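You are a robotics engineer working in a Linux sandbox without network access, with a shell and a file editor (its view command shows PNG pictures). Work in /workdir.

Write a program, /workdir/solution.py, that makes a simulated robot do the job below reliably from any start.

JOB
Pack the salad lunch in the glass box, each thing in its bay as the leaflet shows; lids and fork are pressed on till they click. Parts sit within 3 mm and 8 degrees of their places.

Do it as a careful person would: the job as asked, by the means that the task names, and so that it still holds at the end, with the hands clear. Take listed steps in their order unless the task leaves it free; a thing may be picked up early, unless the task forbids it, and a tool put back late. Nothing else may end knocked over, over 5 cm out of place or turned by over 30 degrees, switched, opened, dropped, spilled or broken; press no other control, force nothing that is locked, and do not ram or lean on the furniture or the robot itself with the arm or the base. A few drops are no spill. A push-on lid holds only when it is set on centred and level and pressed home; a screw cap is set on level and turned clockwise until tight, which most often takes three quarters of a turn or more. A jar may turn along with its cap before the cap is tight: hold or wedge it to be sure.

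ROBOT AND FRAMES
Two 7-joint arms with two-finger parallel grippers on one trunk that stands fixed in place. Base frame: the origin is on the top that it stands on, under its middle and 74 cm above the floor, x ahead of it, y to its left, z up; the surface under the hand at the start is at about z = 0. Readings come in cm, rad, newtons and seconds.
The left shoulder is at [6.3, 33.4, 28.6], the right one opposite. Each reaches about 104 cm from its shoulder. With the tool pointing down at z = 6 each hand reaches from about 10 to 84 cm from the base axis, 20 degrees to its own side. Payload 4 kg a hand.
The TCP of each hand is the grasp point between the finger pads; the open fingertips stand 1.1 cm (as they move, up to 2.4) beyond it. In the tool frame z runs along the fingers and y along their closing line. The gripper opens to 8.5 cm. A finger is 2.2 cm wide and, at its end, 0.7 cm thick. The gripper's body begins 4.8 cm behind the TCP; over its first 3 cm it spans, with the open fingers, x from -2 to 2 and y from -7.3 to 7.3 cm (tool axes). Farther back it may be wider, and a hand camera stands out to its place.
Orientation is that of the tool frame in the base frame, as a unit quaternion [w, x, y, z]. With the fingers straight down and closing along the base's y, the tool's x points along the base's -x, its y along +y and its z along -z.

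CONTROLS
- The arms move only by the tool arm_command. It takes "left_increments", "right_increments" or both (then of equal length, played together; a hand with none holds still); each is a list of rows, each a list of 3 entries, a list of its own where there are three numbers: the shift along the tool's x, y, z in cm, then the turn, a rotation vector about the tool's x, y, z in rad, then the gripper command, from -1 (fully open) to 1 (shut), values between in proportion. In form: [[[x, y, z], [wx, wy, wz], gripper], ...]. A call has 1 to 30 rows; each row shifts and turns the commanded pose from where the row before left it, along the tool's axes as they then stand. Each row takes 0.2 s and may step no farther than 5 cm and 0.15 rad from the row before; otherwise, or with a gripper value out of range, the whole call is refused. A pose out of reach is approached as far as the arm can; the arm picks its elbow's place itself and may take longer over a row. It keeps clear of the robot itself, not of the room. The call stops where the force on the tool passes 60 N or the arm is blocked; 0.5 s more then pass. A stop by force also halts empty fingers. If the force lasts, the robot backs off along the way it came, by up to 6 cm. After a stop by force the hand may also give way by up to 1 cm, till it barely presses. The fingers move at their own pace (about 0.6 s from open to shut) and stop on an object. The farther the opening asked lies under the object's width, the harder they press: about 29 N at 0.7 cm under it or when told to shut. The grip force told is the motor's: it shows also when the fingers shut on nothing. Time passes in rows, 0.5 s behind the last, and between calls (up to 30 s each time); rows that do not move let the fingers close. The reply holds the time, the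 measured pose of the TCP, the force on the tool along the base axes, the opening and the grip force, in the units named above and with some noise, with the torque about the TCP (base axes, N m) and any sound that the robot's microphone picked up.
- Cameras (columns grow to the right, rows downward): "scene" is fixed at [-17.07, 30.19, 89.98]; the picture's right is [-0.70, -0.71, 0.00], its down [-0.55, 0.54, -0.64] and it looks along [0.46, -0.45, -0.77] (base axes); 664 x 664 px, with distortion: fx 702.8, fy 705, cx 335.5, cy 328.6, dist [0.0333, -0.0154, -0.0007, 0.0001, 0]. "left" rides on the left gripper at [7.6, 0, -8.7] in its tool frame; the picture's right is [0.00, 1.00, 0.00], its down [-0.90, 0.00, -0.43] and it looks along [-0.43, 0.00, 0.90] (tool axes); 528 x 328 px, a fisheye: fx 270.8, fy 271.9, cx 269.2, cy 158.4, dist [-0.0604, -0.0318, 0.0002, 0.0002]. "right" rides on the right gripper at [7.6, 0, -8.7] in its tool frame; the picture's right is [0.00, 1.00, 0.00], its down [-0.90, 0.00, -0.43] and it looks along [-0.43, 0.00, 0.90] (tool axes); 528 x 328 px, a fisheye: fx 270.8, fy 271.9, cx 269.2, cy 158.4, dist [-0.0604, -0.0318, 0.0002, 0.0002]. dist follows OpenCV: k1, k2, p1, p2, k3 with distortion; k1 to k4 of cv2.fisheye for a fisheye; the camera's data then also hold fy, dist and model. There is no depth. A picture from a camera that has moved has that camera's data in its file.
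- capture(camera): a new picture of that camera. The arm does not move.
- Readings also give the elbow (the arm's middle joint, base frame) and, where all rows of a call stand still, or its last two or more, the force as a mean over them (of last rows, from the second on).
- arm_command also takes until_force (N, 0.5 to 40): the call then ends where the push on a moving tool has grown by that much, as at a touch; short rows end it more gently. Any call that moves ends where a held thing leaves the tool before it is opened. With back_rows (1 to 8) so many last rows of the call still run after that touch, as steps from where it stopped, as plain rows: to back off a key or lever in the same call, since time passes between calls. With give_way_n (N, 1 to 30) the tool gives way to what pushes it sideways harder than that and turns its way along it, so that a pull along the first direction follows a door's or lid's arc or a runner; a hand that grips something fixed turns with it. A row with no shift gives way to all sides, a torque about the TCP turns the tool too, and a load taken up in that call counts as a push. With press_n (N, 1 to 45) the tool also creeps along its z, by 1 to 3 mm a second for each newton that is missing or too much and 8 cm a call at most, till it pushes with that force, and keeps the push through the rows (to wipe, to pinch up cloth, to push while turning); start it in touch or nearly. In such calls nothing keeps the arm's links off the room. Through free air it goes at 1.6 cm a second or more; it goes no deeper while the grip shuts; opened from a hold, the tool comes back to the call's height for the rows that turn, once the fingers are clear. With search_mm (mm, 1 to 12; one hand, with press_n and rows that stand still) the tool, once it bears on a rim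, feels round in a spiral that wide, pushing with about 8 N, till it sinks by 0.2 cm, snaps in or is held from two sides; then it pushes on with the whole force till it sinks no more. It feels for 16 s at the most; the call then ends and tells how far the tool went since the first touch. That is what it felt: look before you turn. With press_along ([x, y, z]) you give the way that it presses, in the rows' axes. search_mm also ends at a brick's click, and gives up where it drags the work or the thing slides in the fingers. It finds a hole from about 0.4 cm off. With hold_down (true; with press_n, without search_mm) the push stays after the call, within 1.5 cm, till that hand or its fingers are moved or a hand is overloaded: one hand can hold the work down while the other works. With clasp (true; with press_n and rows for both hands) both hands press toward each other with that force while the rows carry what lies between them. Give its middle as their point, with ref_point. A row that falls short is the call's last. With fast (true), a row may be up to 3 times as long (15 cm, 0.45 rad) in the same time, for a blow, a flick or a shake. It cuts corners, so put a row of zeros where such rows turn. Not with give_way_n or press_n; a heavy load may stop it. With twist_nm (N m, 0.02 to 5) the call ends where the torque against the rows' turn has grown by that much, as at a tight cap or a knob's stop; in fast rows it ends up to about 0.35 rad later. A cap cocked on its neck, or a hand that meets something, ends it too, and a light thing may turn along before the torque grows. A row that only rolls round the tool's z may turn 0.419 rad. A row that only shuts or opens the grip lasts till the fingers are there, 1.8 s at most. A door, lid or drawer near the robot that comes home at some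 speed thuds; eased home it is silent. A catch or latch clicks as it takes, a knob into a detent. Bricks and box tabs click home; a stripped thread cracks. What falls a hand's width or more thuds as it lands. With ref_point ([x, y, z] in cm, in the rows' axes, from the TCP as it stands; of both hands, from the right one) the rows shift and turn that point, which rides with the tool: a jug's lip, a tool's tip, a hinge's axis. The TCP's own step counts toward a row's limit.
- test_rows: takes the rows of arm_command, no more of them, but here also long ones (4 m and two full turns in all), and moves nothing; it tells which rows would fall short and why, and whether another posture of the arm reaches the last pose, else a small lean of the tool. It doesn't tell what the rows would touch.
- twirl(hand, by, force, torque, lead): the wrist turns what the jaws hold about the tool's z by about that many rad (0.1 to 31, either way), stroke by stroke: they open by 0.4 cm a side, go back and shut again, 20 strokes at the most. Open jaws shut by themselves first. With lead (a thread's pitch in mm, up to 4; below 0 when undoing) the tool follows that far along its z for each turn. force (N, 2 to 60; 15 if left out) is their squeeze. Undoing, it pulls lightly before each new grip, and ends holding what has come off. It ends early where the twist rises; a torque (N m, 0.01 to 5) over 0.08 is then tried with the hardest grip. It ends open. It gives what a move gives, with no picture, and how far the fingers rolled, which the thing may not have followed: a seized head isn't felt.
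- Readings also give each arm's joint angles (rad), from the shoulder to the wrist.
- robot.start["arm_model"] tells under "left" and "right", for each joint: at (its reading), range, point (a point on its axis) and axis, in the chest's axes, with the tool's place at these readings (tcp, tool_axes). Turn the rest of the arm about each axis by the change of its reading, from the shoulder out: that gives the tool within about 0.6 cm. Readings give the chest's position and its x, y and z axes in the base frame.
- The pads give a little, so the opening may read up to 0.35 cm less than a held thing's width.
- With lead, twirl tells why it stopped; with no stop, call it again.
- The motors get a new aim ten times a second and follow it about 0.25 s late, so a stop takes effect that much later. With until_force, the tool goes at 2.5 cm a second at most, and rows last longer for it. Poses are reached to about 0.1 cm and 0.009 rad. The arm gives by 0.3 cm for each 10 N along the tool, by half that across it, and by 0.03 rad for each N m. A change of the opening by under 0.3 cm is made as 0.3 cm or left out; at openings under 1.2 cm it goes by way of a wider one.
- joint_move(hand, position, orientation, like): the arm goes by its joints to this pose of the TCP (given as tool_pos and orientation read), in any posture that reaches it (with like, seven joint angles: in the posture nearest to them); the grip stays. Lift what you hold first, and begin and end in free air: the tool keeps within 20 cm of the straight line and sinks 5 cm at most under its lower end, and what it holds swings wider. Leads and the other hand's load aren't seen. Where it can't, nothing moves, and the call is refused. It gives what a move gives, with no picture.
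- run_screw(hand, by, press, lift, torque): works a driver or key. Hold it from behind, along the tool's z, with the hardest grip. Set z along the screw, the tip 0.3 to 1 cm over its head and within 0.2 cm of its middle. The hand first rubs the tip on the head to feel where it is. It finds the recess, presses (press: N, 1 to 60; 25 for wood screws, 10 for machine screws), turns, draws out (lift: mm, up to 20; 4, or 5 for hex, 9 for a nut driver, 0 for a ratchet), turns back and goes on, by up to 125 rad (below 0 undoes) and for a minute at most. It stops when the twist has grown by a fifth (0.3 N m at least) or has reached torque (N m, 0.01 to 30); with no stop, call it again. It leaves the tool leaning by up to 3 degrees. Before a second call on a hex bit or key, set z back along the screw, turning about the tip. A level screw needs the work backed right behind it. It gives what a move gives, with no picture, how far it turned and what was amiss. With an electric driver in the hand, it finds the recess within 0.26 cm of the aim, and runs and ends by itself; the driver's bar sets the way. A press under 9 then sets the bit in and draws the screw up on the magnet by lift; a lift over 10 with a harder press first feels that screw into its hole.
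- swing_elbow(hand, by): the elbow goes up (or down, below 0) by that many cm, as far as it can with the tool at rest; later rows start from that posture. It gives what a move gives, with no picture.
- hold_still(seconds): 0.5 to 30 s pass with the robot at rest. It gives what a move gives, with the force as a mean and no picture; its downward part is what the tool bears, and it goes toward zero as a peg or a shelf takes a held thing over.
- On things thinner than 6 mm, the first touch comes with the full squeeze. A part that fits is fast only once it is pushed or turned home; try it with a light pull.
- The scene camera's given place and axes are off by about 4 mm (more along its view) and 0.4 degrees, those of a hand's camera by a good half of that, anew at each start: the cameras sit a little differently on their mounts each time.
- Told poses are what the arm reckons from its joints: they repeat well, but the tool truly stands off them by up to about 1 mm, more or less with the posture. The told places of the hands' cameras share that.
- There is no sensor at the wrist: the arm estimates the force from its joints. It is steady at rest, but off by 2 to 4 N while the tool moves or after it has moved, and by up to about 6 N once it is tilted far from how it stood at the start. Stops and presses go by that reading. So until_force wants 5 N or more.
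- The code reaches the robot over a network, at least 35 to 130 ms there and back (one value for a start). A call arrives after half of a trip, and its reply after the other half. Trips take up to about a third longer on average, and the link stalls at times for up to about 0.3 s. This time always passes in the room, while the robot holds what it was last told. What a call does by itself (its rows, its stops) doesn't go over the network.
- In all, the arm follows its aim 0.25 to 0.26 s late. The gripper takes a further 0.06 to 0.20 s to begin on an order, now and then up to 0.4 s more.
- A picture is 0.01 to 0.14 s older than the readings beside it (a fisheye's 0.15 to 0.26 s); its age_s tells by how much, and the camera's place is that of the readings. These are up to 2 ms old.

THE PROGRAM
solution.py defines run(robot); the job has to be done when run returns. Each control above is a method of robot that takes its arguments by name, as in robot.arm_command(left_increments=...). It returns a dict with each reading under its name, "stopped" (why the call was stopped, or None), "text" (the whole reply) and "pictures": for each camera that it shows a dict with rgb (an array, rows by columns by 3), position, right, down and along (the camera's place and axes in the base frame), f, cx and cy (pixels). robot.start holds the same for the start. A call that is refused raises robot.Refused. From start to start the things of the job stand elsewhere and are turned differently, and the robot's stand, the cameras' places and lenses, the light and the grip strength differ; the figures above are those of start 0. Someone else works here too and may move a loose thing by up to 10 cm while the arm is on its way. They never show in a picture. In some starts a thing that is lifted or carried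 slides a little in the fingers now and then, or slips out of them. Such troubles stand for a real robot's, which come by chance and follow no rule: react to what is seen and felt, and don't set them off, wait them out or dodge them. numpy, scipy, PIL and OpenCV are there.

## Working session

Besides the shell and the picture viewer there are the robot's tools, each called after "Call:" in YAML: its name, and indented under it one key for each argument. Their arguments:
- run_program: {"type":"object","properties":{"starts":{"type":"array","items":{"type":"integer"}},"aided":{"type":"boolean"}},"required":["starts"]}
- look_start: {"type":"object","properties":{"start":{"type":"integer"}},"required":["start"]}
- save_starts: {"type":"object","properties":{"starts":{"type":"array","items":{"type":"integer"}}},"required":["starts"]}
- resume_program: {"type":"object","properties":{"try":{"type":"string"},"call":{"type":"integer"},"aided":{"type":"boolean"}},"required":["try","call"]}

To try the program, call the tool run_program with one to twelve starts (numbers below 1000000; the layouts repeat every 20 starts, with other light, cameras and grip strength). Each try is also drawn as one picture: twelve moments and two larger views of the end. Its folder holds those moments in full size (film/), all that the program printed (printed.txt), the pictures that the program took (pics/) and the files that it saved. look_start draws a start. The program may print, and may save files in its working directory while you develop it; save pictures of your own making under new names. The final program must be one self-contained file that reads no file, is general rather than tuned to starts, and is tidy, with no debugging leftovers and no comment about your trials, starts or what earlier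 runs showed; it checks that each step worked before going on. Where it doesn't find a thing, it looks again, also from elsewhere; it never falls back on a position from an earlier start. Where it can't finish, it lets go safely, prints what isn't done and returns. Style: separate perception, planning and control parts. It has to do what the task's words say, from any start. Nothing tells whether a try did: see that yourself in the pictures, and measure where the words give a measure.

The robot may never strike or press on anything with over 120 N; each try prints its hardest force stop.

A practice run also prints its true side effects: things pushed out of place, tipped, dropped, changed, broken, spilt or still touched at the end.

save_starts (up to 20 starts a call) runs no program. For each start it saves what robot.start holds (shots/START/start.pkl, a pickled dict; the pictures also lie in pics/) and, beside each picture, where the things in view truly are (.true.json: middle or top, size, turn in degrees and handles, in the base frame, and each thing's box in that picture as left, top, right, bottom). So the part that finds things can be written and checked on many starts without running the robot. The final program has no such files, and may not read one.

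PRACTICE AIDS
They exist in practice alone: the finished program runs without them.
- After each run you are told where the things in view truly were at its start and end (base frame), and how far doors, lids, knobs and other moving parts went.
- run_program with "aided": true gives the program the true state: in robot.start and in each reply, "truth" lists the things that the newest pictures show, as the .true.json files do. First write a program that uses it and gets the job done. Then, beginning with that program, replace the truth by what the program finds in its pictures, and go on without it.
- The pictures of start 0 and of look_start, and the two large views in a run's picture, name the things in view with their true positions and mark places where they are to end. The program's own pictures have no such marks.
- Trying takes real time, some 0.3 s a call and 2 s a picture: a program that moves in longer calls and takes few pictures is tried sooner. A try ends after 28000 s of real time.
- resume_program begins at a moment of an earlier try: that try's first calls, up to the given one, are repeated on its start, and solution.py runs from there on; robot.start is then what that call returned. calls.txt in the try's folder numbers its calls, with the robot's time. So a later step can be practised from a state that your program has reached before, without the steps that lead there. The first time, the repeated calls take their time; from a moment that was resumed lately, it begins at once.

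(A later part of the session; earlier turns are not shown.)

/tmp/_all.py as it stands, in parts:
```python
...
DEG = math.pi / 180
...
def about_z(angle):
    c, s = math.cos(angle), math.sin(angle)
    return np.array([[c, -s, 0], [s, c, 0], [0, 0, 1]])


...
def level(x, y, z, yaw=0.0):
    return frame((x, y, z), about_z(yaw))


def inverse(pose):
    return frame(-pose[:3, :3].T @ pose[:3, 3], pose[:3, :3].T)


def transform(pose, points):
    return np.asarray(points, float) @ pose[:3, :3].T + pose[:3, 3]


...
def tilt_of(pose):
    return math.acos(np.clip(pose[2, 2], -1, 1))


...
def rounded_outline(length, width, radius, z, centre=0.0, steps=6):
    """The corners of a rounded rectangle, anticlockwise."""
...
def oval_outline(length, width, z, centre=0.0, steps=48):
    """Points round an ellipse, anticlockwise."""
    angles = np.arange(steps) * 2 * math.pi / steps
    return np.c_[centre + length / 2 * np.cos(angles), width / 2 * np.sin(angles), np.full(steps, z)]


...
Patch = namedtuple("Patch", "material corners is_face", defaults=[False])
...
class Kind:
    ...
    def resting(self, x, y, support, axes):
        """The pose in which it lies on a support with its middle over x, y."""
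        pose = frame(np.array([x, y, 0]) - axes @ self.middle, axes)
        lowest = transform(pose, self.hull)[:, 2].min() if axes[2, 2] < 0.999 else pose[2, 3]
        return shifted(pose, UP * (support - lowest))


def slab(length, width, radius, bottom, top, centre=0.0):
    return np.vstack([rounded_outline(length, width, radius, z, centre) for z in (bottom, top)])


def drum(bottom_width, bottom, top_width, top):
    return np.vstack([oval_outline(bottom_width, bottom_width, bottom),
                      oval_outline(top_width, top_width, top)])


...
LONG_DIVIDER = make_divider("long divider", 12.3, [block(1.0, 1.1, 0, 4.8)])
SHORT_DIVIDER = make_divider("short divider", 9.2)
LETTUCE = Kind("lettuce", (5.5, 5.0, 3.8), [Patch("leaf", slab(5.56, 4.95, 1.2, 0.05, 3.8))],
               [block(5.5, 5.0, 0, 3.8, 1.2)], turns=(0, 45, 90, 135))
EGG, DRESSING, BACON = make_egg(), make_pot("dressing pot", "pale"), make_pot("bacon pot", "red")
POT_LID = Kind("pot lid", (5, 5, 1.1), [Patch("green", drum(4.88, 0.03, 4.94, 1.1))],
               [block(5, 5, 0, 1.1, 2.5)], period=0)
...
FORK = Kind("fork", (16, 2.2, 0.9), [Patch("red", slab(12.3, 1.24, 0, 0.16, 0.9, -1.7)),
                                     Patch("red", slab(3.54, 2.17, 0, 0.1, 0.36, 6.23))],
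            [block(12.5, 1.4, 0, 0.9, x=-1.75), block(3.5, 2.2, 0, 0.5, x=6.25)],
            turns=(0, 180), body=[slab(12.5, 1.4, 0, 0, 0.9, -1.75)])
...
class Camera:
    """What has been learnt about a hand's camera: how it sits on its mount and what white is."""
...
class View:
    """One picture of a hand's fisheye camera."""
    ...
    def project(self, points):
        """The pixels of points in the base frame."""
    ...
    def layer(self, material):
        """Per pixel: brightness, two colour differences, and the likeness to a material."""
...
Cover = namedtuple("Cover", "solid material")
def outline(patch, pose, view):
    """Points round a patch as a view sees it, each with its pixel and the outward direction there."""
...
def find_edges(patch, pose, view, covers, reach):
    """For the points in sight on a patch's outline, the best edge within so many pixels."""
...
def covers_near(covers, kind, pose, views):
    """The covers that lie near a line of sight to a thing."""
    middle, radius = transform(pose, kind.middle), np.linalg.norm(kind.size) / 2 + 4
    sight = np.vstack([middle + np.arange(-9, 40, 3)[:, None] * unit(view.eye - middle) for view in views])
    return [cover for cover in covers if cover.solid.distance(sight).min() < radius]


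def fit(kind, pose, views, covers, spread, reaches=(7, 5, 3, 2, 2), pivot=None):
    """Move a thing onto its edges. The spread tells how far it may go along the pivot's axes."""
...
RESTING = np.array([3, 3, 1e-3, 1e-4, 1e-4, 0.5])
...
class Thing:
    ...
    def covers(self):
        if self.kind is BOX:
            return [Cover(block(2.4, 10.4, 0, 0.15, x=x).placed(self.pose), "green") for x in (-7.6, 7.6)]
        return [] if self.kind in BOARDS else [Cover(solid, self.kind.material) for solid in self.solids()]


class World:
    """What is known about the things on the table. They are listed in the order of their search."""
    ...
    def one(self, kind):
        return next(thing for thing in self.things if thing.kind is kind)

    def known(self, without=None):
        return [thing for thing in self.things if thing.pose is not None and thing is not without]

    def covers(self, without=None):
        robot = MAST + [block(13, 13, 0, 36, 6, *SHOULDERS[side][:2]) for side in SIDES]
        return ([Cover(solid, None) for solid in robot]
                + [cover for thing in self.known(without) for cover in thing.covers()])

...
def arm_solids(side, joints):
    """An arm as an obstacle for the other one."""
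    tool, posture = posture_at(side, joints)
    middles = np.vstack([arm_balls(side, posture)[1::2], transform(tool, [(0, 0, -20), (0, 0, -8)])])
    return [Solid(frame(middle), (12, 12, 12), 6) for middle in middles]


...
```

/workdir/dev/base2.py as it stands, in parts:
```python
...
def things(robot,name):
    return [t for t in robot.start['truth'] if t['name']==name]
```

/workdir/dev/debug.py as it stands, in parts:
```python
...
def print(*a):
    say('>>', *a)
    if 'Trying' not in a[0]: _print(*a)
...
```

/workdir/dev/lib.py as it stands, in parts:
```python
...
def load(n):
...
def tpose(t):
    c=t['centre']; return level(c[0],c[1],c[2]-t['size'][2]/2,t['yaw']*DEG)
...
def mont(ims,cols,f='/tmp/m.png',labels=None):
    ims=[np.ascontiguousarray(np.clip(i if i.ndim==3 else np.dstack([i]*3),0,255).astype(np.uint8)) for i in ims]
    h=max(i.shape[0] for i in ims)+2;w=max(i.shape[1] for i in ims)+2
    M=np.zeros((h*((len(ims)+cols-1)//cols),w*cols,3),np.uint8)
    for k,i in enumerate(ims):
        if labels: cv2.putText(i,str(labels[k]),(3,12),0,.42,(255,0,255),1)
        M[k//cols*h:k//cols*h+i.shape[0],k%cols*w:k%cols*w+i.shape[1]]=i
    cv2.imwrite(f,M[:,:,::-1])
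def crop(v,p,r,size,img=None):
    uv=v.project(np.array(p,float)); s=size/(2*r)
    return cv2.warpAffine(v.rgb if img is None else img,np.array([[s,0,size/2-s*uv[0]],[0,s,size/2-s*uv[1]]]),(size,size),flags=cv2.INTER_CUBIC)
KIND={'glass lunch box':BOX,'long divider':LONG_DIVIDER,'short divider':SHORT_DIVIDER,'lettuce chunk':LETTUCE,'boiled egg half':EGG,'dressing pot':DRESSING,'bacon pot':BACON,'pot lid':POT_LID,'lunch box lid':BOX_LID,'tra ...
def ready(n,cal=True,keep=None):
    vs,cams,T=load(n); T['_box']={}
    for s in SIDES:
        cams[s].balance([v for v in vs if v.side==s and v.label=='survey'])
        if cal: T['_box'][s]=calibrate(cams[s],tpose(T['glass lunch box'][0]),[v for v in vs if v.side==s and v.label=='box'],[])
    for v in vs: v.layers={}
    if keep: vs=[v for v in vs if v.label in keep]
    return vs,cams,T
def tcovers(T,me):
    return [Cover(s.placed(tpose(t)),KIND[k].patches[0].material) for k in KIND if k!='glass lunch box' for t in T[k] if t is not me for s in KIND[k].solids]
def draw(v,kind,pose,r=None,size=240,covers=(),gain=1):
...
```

```bash
cd /workdir/dev; cat > vl.py <<'E'
from lib import *
NAME={v:k for k,v in KIND.items()}
def vload(run,n):
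    d=pickle.load(open(f'/workdir/runs/{run}/v{n:03d}.pkl','rb')); pic=dict(d['pic']); pic['rgb']=cv2.imdecode(pic['rgb'],1)
    cam=Camera(); cam.offset=d['offset']; cam.white=d['white']
    v=View(pic,cam,d['tool'],d['opening'],[Cover(s,None) for s in arm_solids(d['side'],d['joints'])[:4]]); v.d=d; v.n=n; v.side=d['side']
    W=World()
    for t,(p,k) in zip(W.things,d['things']): t.pose=p; t.packed=k
    v.W=W; v.thing=None if d['holding'] is None else W.things[d['holding']]
    return v
def truth_of(v,kind,near):
    ts=[t for t in v.d['truth'] if t['name']==NAME.get(kind)]
    return min(ts,key=lambda t:np.linalg.norm(near-t['centre'])) if ts else None
E
cat > slips.py <<'E'
from vl import *
for run in sys.argv[1:]:
    run=run.split('/')[-1]; out=[]
    for f in sorted(glob.glob(f'/workdir/runs/{run}/v*.pkl')):
        d=pickle.load(open(f,'rb'))
        if d['holding'] is None: continue
        k=World().things[d['holding']].kind; p=d['tool']@d['held']; m=transform(p,k.middle)
        ts=[t for t in d['truth'] if t['name']==NAME[k]]
        if not ts: out.append(f'{f[-7:-4]} {k.name} unseen'); continue
        t=min(ts,key=lambda t:np.linalg.norm(m-t['centre'])); e=(t['centre']-m)@d['tool'][:3,:3]
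        if abs(e).max()>.2 or abs(t['tilt']-tilt_of(p)/DEG)>2.5: out.append(f"{f[-7:-4]} {k.name} {e.round(1)} t{t['tilt']}/{tilt_of(p)/DEG:.0f} o{d['opening']:.2f}")
    print(run,' | '.join(out))
E
python3 slips.py ../runs/016_start?
```

```text
016_start0 085 bacon pot [-0.  -0.  -0.3] t4/0 o4.28 | 093 bacon pot [ 0.   0.  -0.4] t5/0 o4.28 | 117 fork [-0.2 -0.  -0. ] t0/0 o1.40
016_start1 078 bacon pot [-0.   0.1 -0.3] t4/0 o4.29 | 082 bacon pot [-0.2  0.1 -0. ] t0/0 o4.32 | 100 bacon pot [-0.2  0.1 -0. ] t0/0 o4.29
016_start2 
016_start3 032 short divider [0.  0.  0.5] t0/0 o0.32 | 033 short divider [0.  0.1 0.5] t0/0 o0.32 | 034 short divider [0.1 0.  0.5] t0/0 o0.32 | 038 short divider [0.  0.  0.4] t0/0 o0.32 | 039 short divider [0.  0.  0.7] t0/0 o0.32 | 040 short divider [-0.   0.   0.7] t0/0 o0.32
016_start4 071 dressing pot [-0.1 -0.  -0.2] t170/0 o4.28 | 077 dressing pot [-0.2  0.   0. ] t180/0 o4.24 | 081 dressing pot [0. 0. 0.] t180/0 o4.24 | 085 dressing pot [-0.1 -0.  -0. ] t180/0 o4.24 | 089 dressing pot [-0.2 -0.   0. ] t180/0 o4.24 | 093 dressing pot [ 0.  -0.  -0.1] t180/0 o4.20 | 097 dressing pot [ 0.1 -0.   0. ] t180/0 o4.24 | 101 dressing pot [-0.2  0.   0. ] t180/0 o4.24 | 107 dressing pot [ 0. -0. -0.] t180/0 o4.24
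016_start5 060 lettuce [-0.4 -0.  -0.1] t0/0 o5.28
```

```bash
cd /workdir/dev; cut -c1-170 ../runs/016_start3/log.txt | grep -v follow | grep -A62 -m1 "plan short" | grep -v touch; cat > t15.py <<'E'
from vl import *
ims=[];L=[]
for run,ns,kind in (('016_start5',(35,36,38,39,40,45),LETTUCE),('016_start3',(70,71,72,73,74,75),BACON),('016_start4',(58,59,60,61,72,73),DRESSING)):
    for n in ns:
        v=vload(run,n); t=truth_of(v,kind,np.zeros(3)); p=tpose(t)
        if t['tilt']>60 and t['tilt']<100: p=kind.resting(*t['centre'][:2],0,about_z(115*DEG)@kind.falls[0])
        ims.append(draw(v,kind,p,covers=v.W.covers(v.W.one(kind)),size=260,gain=1.2)); L.append(n)
mont(ims,6,labels=L)
E
python3 t15.py
```

```text
#97 plan short divider left final cost 0.3+0.0+0.0 lean 10/10 open 2.3/1.5 0.0s
#105   grip True 0.32 25.5 last look 25 (0.62, 95) err [-0.06 -0.03 -0.  ] y0 t0/0
#111   held 26 0.61 26 slid (0.66, 24) moved [0. 0. 0.] [0. 0. 0.] err [-0.04  0.04 -0.06] y-0 t0/0
#117   let go off [-0.02 -0.02 -0.02] 0.32 25.0
#127 measure short divider True [27, 28] (0.69, 85) [32.95  6.19  3.1 ] err [-0.15 -0.01  0.  ] y-0 t0/0
#134 measure short divider True [29, 30] (0.7, 149) [29.86 41.    3.6 ] err [-0.04  0.   -0.  ] y0 t0/0
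#134 plan short divider left final cost 0.0+0.2+0.0 lean 0/0 open 2.3/1.5 0.0s
#142   grip True 0.32 25.9 last look 31 (0.73, 94) err [-0.09  0.02 -0.  ] y0 t0/0
#148   held 32 0.49 24 slid (0.56, 21) moved [0. 0. 0.] [0. 0. 0.] err [-0.05  0.03  0.5 ] y-0 t0/0
#168   lower blocked at [-0.03  0.05  0.52]
#173   held 33 0.53 24 slid (0.56, 19) moved [0. 0. 0.] [0. 0. 0.] err [-0.06  0.06  0.47] y-0 t0/0
#194   lower blocked at [-0.01  0.01  0.51]
#199   held 34 0.45 23 slid (0.52, 19) moved [0. 0. 0.] [0. 0. 0.] err [-0.07  0.02  0.47] y0 t0/0
#220   lower blocked at [-0.   -0.01  0.51]
#221 >> Trying again, since the short divider does not go into its place.
#227   lower blocked at [-0.01 -0.04  0.5 ]
#227   let go off [0. 0. 0.] 0.32 25.3
#237 measure short divider True [35, 36] (0.7, 144) [29.9 41.   3.6] err [-0. -0.  0.] y-0 t0/0
#237 plan short divider left final cost 0.0+0.2+0.0 lean 0/0 open 2.3/1.5 0.0s
#245   grip True 0.32 25.6 last look 37 (0.68, 94) err [-0.04  0.02  0.  ] y-0 t0/0
#251   held 38 0.51 22 slid (0.55, 21) moved [0. 0. 0.] [0. 0. 0.] err [-0.02  0.02  0.43] y-0 t0/0
```

View /tmp/m.png

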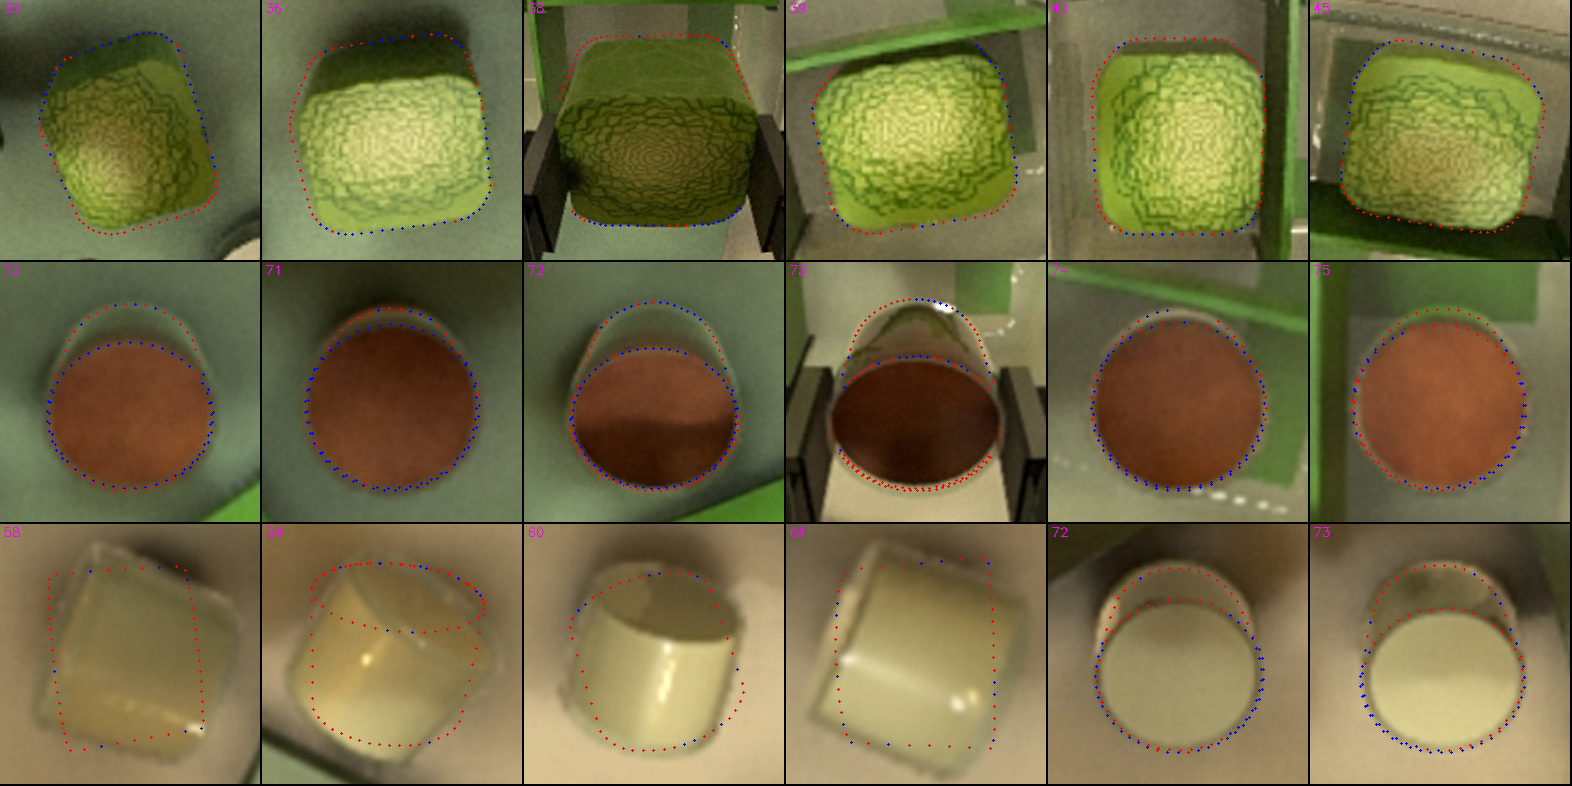

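```bash
cd /workdir/dev; sed -n '/^#251/,/^#330/p' ../runs/016_start3/log.txt | cut -c1-150 | grep -v touch | head -16; sed -n 140,149p ../runs/016_start3/calls.txt | cut -c1-260; ls ../runs/016_start3 | grep -v pkl
```

```text
#251   held 38 0.51 22 slid (0.55, 21) moved [0. 0. 0.] [0. 0. 0.] err [-0.02  0.02  0.43] y-0 t0/0
#251   follow glass box True [38] (0.74, 71) err [-0.03  0.01 -0.05] y-1 t0/0
#270   lower blocked at [-0.01  0.01  0.39]
#275   held 39 0.48 22 slid (0.54, 22) moved [0. 0. 0.] [0. 0. 0.] err [-0.02  0.02  0.67] y0 t0/0
#275   follow glass box True [39] (0.72, 71) err [ 0.03  0.04 -0.05] y-1 t0/0
#298   lower blocked at [-0.01 -0.    0.69]
#303   held 40 0.49 22 slid (0.55, 21) moved [0. 0. 0.] [0. 0. 0.] err [-0.    0.01  0.66] y0 t0/0
#303   follow glass box True [40] (0.74, 71) err [-0.04 -0.04 -0.05] y0 t0/0
#326   lower blocked at [0.03 0.05 0.66]
#327 >> Trying again, since the short divider does not go into its place.
#332   lower blocked at [ 0.04 -0.01  1.18]
#332   let go off [0. 0. 0.] 0.32 25.6
#342 measure short divider True [41, 42] (0.64, 140) [29.97 41.    3.6 ] err [-0.03  0.    0.  ] y-0 t0/0
#342 plan short divider left final cost 0.0+0.2+0.0 lean 0/0 open 2.3/1.5 0.0s
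#350   grip True 0.32 25.7 last look 43 (0.7, 94) err [-0.04 -0.01  0.  ] y-0 t0/0
#356   held 44 0.43 24 slid (0.5, 21) moved [0. 0. 0.] [0. 0. 0.] err [-0.01  0.05  0.04] y0 t0/0
140 285.1 s arm_command
141 287.8 s arm_command
142 289.2 s arm_command
143 290.9 s arm_command
144 292.7 s arm_command
145 298.7 s joint_move
146 300.0 s arm_command
147 301.1 s hold_still
148 301.1 s capture
149 302.0 s arm_command
calls.txt
film
film.png
log.txt
pics
printed.txt
solution.py
```

```bash
cd /workdir/dev; cat > t15.py <<'E'
from vl import *
ims=[];L=[]
for run,ns,kind in (('016_start5',(35,36,38,39,40,45),LETTUCE),):
    for mode in range(2):
      for n in ns:
        v=vload(run,n); t=truth_of(v,kind,np.zeros(3)); p=tpose(t); mid=transform(p,kind.middle); r=1.25*abs(v.project(transform(p,kind.hull))-v.project(mid)).max()
        if mode==0: ims.append(crop(v,mid,r,260,v.layer('leaf')[...,3]*255)); L.append(n); continue
        im=crop(v,mid,r,260); s=130/r; uv=v.project(mid); cov=v.W.covers(v.W.one(kind))
        e=find_edges(kind.patches[0],p,v,cov,4); o=outline(kind.patches[0],p,v); nm={tuple(a):b for a,b in zip(o[0],o[2])}
        for P,q,of,w in zip(e.points,v.project(e.points),e.offsets,e.strengths):
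            a=((q-uv)*s+130); b=a+nm[tuple(P)]*of*s
            cv2.circle(im,tuple(a.round().astype(int)),1,(255,255,255),-1); cv2.circle(im,tuple(b.round().astype(int)),1,(int(255*(1-w)),0,int(255*w)),-1)
        ims.append(im); L.append(f'{np.median(e.offsets[e.strengths>.5]):.1f} {e.strengths.mean():.2f}')
mont(ims,6,labels=L)
E
python3 t15.py; cat ../runs/016_start2/log.txt; python3 - <<'E'
import pickle,glob
for n in range(20):
    f=f'/workdir/shots/{n}/start.pkl'
    try: s=pickle.load(open(f,'rb'))
    except Exception as e: continue
    print(n,s['left_tool_pos'],s['right_tool_pos'])
E
```

```text
#0 >> Giving up, since there is no clear way for the arm. Not packed: long divider, short divider, short divider, lettuce, egg, dressing pot, bacon pot, pot lid, pot lid, box lid, fork.
#0 >> The left hand stays where it is, since there is no clear way for the arm.
#1 pictures 0 cpu 0
0 [45.96, -0.01, 36.22] [48.39, -42.72, 30.62]
1 [44.46, 11.87, 30.05] [45.23, -30.09, 32.18]
2 [42.35, 34.06, 29.32] [45.18, -8.64, 31.53]
3 [49.17, 23.22, 28.67] [43.72, -14.04, 28.45]
4 [40.8, 21.22, 32.22] [49.16, -23.16, 28.71]
5 [44.15, 12.72, 33.71] [46.75, -27.75, 30.73]
6 [44.46, 11.53, 32.71] [36.35, -28.21, 34.93]
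7 [53.77, -7.61, 33.02] [39.48, -48.72, 30.97]
8 [46.26, 28.53, 27.42] [44.65, -11.0, 31.21]
9 [45.78, -4.48, 36.25] [45.44, -58.26, 25.46]
10 [45.56, 6.13, 26.21] [47.15, -27.14, 30.13]
11 [40.52, 21.74, 29.0] [45.16, -8.57, 31.55]
12 [47.05, 27.21, 28.9] [45.22, -8.26, 32.67]
13 [54.28, 2.81, 27.93] [45.25, -43.42, 35.43]
14 [43.18, 15.68, 33.09] [42.74, -17.04, 28.7]
15 [45.16, 30.27, 34.05] [44.27, -12.3, 25.53]
16 [43.74, 14.06, 29.73] [49.42, -22.64, 27.06]
17 [40.42, 21.9, 35.13] [37.31, -4.96, 32.29]
18 [43.63, 14.51, 29.46] [40.78, -21.22, 35.03]
19 [41.84, 19.09, 31.99] [47.89, -25.72, 28.62]
```

View /tmp/m.png

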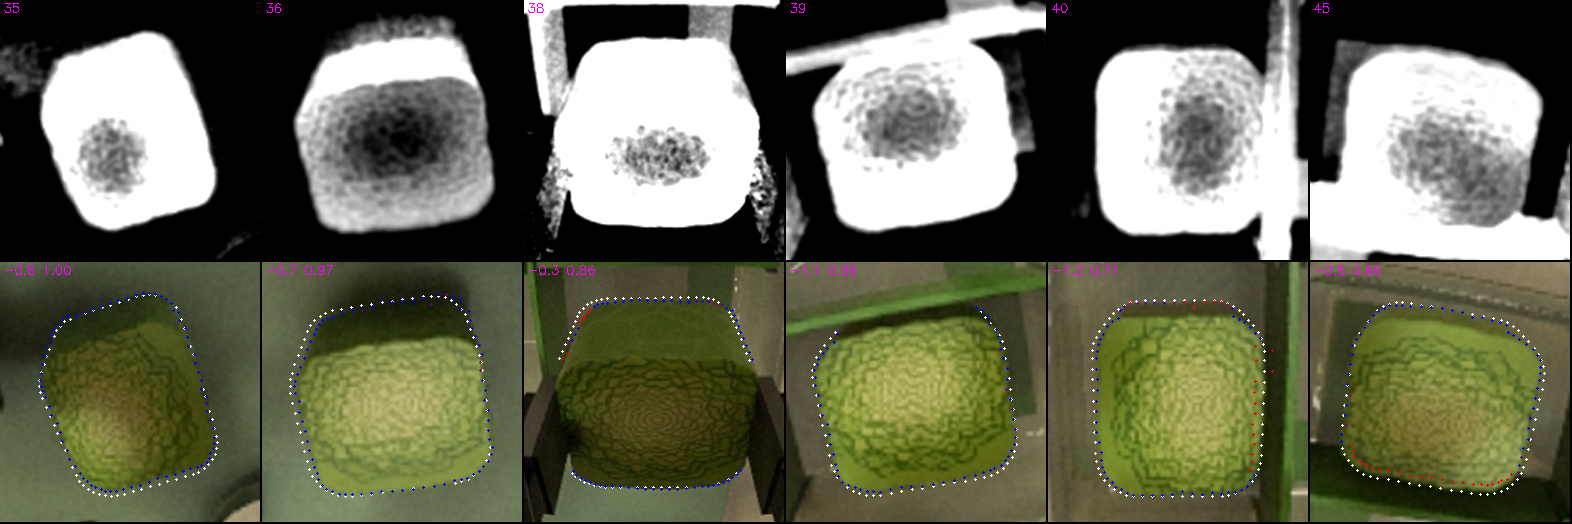

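```bash
cd /workdir/dev; cat > shp.py <<'E'
from vl import *
import scipy.optimize as so
def samples(kind,runs=None,cond=lambda t:t['tilt']==0):
    S=[]
    for n in range(20):
        vs,cams,T=ready(n,True,[NAME[kind]])
        for k in range(0,len(vs),2):
            V=vs[k:k+2]; t=min(T[NAME[kind]],key=lambda t:sum(np.linalg.norm(v.project(np.array(t['centre']))-[269,118]) for v in V))
            if cond(t): S.append((f'd{n}',V,tpose(t),covers_near(tcovers(T,t),kind,tpose(t),V)))
    for run in runs or []:
        prev=None
        for f in sorted(glob.glob(f'/workdir/runs/{run}/v*.pkl')):
            d=pickle.load(open(f,'rb')); n=int(f[-7:-4])
            if 'locate' not in d['caller']: prev=None; continue
            v=vload(run,n); ts=[t for t in d['truth'] if t['name']==NAME[kind] and np.linalg.norm(v.project(np.array(t['centre']))-[269,118])<25 and cond(t)]
            if not ts: prev=None; continue
            if prev is None: prev=v; continue
            t=ts[0]; th=min([q for q in v.W.known() if q.kind is kind],key=lambda q:math.dist(q.middle,t['centre']))
            S.append((f'{run[-7:]}:{n}',[prev,v],tpose(t),covers_near(v.W.covers(th),kind,tpose(t),[prev,v]))); prev=None
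            if sum(s[0].startswith(run[-7:]) for s in S)>=3: break
    return S
def ev(kind,S,show=False):
    F=[fit(kind,kind.resting(*transform(p,kind.middle)[:2],{0:0,1:1.2 if p[2,3]>.95 else .7}.get(round(p[2,3]),p[2,3]),p[:3,:3]),V,c,RESTING,(3,2,2)) for _,V,p,c in S]
    if show: print(' '.join(f'{s[0]}={f.score*100:.0f}' for s,f in zip(S,F)))
    return np.mean([f.score for f in F])
def tune(kind,S,make,x0,steps):
    def f(x): kind.patches=make(*x); return ev(kind,S)
    x=np.array(x0,float); best=f(x); print('start',x,round(best,3)); ev(kind,S,True)
    for sc in (1,1,.5):
        for i in range(len(x)):
            for sg in (1,-1):
                while True:
                    y=x.copy(); y[i]+=sg*sc*steps[i]; v=f(y)
                    if v<=best+.0005: break
                    x,best=y,v
    f(x); print('end',x,round(best,3)); ev(kind,S,True)
RUNS=[f'016_start{i}' for i in (0,1,3,4,5)]
E
cat > t16.py <<'E'
from shp import *
if sys.argv[1]=='0':
    S=samples(LETTUCE,RUNS)
    def mk(l,w,r,b,t,tp): return [Patch('leaf',np.vstack([rounded_outline(l-tp,w-tp,r,b),rounded_outline(l,w,r,t)]))]
    tune(LETTUCE,S,mk,[5.56,4.95,1.2,.05,3.8,0],[.06,.06,.1,.1,.06,.08])
else:
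    for k,m in ((BACON,'red'),(DRESSING,'pale')):
        S=samples(k,RUNS)
        tune(k,S,lambda d,z,b,t,zt:[Patch(m,oval_outline(d,d,z),True),Patch('glass',drum(b,.02,t,zt))],[3.98,3.27,3.8,4.08,3.3],[.04,.06,.06,.06,.06])
E
export OMP_NUM_THREADS=1; python3 t16.py 0 > /tmp/a & python3 t16.py 1 > /tmp/b; wait; cat /tmp/a /tmp/b
```

```text
start [5.56 4.95 1.2  0.05 3.8  0.  ] 0.493
d0=53 d2=55 d3=54 d5=53 d7=52 d10=54 d12=50 d13=53 d14=57 d15=50 d16=56 d19=55 _start0:36=49 _start0:40=47 _start0:44=46 _start1:56=40 _start1:58=43 _start3:48=51 _start3:52=41 _start4:46=43 _start4:49=38 _start4:51=47 _start5:36=53 _start5:40=48 _start5:43=47
end [5.44 4.8  1.2  0.15 3.86 0.  ] 0.667
d0=70 d2=77 d3=74 d5=70 d7=73 d10=71 d12=76 d13=71 d14=73 d15=70 d16=76 d19=70 _start0:36=71 _start0:40=60 _start0:44=58 _start1:56=58 _start1:58=60 _start3:48=75 _start3:52=57 _start4:46=58 _start4:49=57 _start4:51=51 _start5:36=71 _start5:40=60 _start5:43=62
start [3.98 3.27 3.8  4.08 3.3 ] 0.646
d0=61 d1=64 d2=59 d3=68 d5=63 d6=62 d7=65 d8=72 d9=64 d10=65 d12=70 d13=60 d14=64 d15=74 d16=65 d17=64 d18=70 d19=68 _start0:71=62 _start0:75=65 _start0:79=64 _start1:72=65 _start1:76=56 _start1:80=63 _start3:71=69 _start3:75=60 _start3:77=61
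end [4.   3.21 3.98 3.96 3.21] 0.754
d0=75 d1=74 d2=78 d3=71 d5=73 d6=70 d7=80 d8=82 d9=70 d10=65 d12=72 d13=72 d14=73 d15=71 d16=77 d17=73 d18=76 d19=73 _start0:71=78 _start0:75=81 _start0:79=82 _start1:72=77 _start1:76=76 _start1:80=82 _start3:71=77 _start3:75=79 _start3:77=78
start [3.98 3.27 3.8  4.08 3.3 ] 0.699
d0=71 d1=70 d2=61 d3=72 d5=71 d6=69 d7=74 d10=73 d11=72 d13=73 d15=66 d16=68 d17=75 d18=73 d19=71 _start0:52=65 _start0:65=69 _start0:69=65 _start1:66=69 _start1:70=72 _start3:65=70 _start3:69=72
end [4.   3.24 3.98 3.96 3.27] 0.79
d0=79 d1=80 d2=77 d3=82 d5=82 d6=81 d7=84 d10=76 d11=79 d13=82 d15=81 d16=81 d17=80 d18=80 d19=82 _start0:52=69 _start0:65=85 _start0:69=75 _start1:66=73 _start1:70=78 _start3:65=81 _start3:69=73
```

```bash
cd /workdir/dev; cat > t17.py <<'E'
from shp import *
S=samples(LETTUCE,RUNS); k=LETTUCE
k.patches=[Patch('leaf',slab(5.44,4.8,1.2,.15,3.86))]
im=np.full((2,620,680,3),255,np.uint8)
for _,V,p,c in S:
    f=fit(k,p,V,c,RESTING,(3,2,2))
    for v in V:
        e=find_edges(k.patches[0],f.pose,v,c,3)
        if e is None: continue
        for P,s,o,w in zip(e.points,e.slopes,e.offsets,e.strengths):
            if w<.6: continue
            q=P+np.r_[s[:2],0]*o/(s[:2]@s[:2]); q=transform(inverse(f.pose),q)
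            if .3<q[2]<3.7: continue
            cv2.circle(im[int(q[2]>2)],(int(340+q[0]*110),int(310-q[1]*110)),1,(255,0,0),-1)
for i in im: cv2.polylines(i,[np.rint(rounded_outline(5.44,4.8,1.2,0)[:,:2]*[110,-110]+[340,310]).astype(np.int32)],True,(0,0,255))
mont(list(im),2,labels=['bottom','top'])
E
python3 t17.py
```

```text
(no output)
```

View /tmp/m.png

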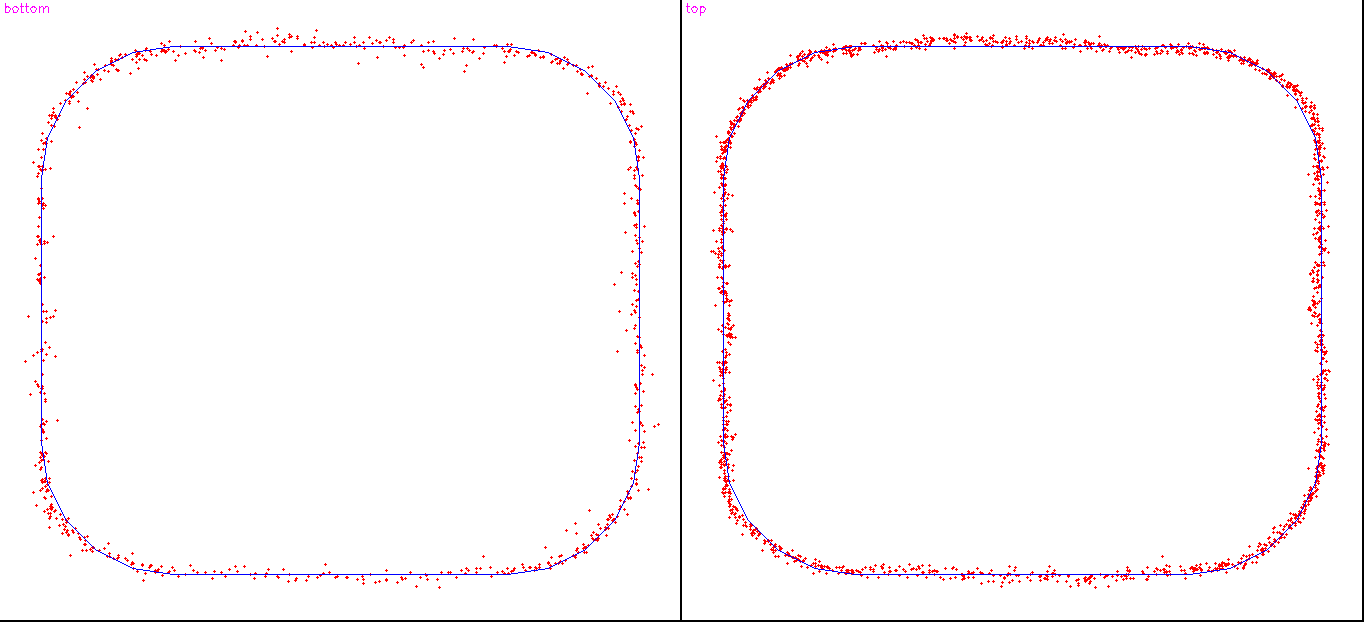

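```bash
cd /workdir/dev; sed -i 's/^    if show: print.*/    if show: sc=[f.score for f in F]; print("   n",len(sc),"pct",np.percentile(sc,[0,10,50,90]).round(2))/' shp.py; cat > t16.py <<'E'
from shp import *
if sys.argv[1]=='0':
    S=samples(FORK,RUNS)
    tune(FORK,S,lambda a,b,w,z0,z1,c,d,w2,z2,z3:[Patch('red',slab(b-a,w,0,z0,z1,(a+b)/2)),Patch('red',slab(d-c,w2,0,z2,z3,(c+d)/2))],[-7.85,4.45,1.24,.16,.9,4.46,8.0,2.17,.1,.36],[.1,.2,.04,.06,.06,.2,.1,.06,.06,.06])
    S=samples(EGG,RUNS)
    tune(EGG,S,lambda a,b,c,z,l,w,z2:[Patch('yolk',oval_outline(a,b,z,c),True),Patch('pale',oval_outline(l,w,z2),True)],[2.44,2.44,-.2,2.27,5.54,4.34,2.24],[.04]*7)
else:
    S=samples(POT_LID,RUNS)
    tune(POT_LID,S,lambda a,b,c,d:[Patch('green',drum(a,b,c,d))],[4.88,.03,4.94,1.1],[.04]*4)
    S=samples(SHORT_DIVIDER,RUNS)
    tune(SHORT_DIVIDER,S,lambda a,b,c,d:[Patch('green',slab(a,b,0,c,d))],[9.2,.3,.05,4.82],[.04]*4)
    S=samples(LONG_DIVIDER,RUNS)
    tune(LONG_DIVIDER,S,lambda a,b,c,d:[Patch('green',slab(a,b,0,c,d))],[12.3,.3,.05,4.82],[.04]*4)
E
export OMP_NUM_THREADS=1; python3 t16.py 0 > /tmp/a & python3 t16.py 1 > /tmp/b; wait; cat /tmp/a /tmp/b
cat > t15.py <<'E'
from vl import *
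ims=[];L=[]
for n in (114,115,116,117):
    v=vload('016_start0',n); t=truth_of(v,FORK,np.zeros(3)); p=tpose(t); ims.append(draw(v,FORK,p,covers=v.W.covers(v.W.one(FORK)),size=390,gain=1.3))
mont(ims,4)
E
python3 t15.py
```

```text
start [-7.85  4.45  1.24  0.16  0.9   4.46  8.    2.17  0.1   0.36] 0.665
   n 21 pct [0.58 0.61 0.68 0.71]
end [-7.95  4.05  1.32  0.46  0.9   4.46  7.8   2.17  0.22  0.42] 0.728
   n 21 pct [0.68 0.71 0.72 0.75]
start [ 2.44  2.44 -0.2   2.27  5.54  4.34  2.24] 0.836
   n 27 pct [0.75 0.77 0.85 0.88]
end [ 2.44  2.44 -0.2   2.31  5.56  4.34  2.28] 0.852
   n 27 pct [0.76 0.81 0.85 0.89]
start [4.88 0.03 4.94 1.1 ] 0.794
   n 40 pct [0.6  0.75 0.81 0.84]
end [4.9  0.05 4.94 1.1 ] 0.796
   n 40 pct [0.6  0.74 0.81 0.85]
start [9.2  0.3  0.05 4.82] 0.665
   n 35 pct [0.56 0.61 0.66 0.72]
end [9.2  0.3  0.37 4.86] 0.707
   n 35 pct [0.61 0.65 0.72 0.76]
start [12.3   0.3   0.05  4.82] 0.649
   n 31 pct [0.   0.62 0.67 0.71]
end [12.3   0.3   0.29  4.82] 0.682
   n 31 pct [0.   0.65 0.72 0.74]
```

View /tmp/m.png

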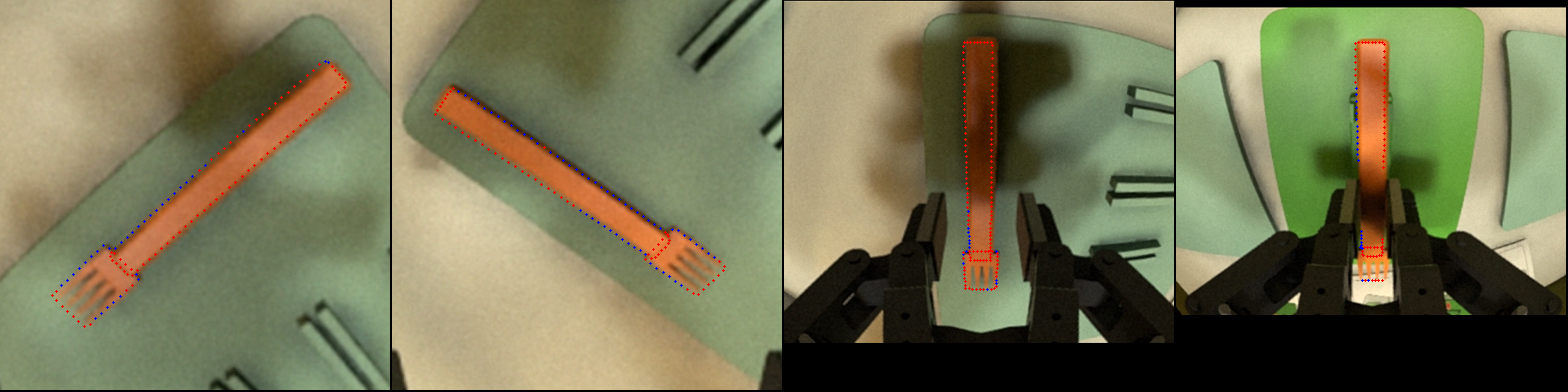

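```bash
cd /workdir/dev; cat > t16.py <<'E'
from shp import *
S=samples(FORK,RUNS)
for n in (116,):
    v=vload('016_start0',n); t=truth_of(v,FORK,np.zeros(3)); S+=[('x',[v],tpose(t),[])]*4
def mk(a,b,w,z0,z1,w1,c,d,w2,z2,z3): return [Patch('red',np.vstack([slab(b-a,w,0,z0,z1,(a+b)/2),slab(b-a,w1,0,.0,.9,(a+b)/2)])),Patch('red',slab(d-c,w2,0,z2,z3,(c+d)/2))]
tune(FORK,S,mk,[-7.95,4.3,1.4,.3,.7,1.1,4.46,7.85,2.17,.2,.42],[.1,.2,.04,.08,.08,.08,.2,.1,.06,.06,.06])
E_=[]
for _,V,p,c in S:
    f=fit(FORK,p@level(.3,0,0),V,c,RESTING); E_.append(np.r_[(inverse(p)@f.pose)[:2,3],f.score])
print(np.array(E_).T.round(2))
E
python3 t16.py
```

```text
start [-7.95  4.3   1.4   0.3   0.7   1.1   4.46  7.85  2.17  0.2   0.42] 0.664
   n 25 pct [0.59 0.62 0.68 0.69]
end [-7.95  4.1   1.4   0.46  0.7   1.1   4.46  7.85  2.17  0.2   0.42] 0.702
   n 25 pct [0.62 0.67 0.71 0.73]
[[-0.07 -0.04  0.01  0.05  0.04  0.04  0.09  0.07  0.01  0.11  0.1   0.02  0.02  0.05  0.07  0.02  0.07 -0.    0.05 -0.   -0.1  -0.14 -0.14 -0.14 -0.14]
 [-0.12  0.    0.02 -0.08  0.01 -0.06 -0.06 -0.01 -0.03  0.05  0.04  0.04 -0.06  0.03 -0.14 -0.06  0.02 -0.08 -0.03 -0.01  0.1   0.12  0.12  0.12  0.12]
 [ 0.7   0.66  0.75  0.69  0.68  0.72  0.71  0.72  0.69  0.7   0.78  0.71  0.69  0.71  0.69  0.73  0.67  0.73  0.71  0.7   0.7   0.72  0.72  0.72  0.72]]
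```

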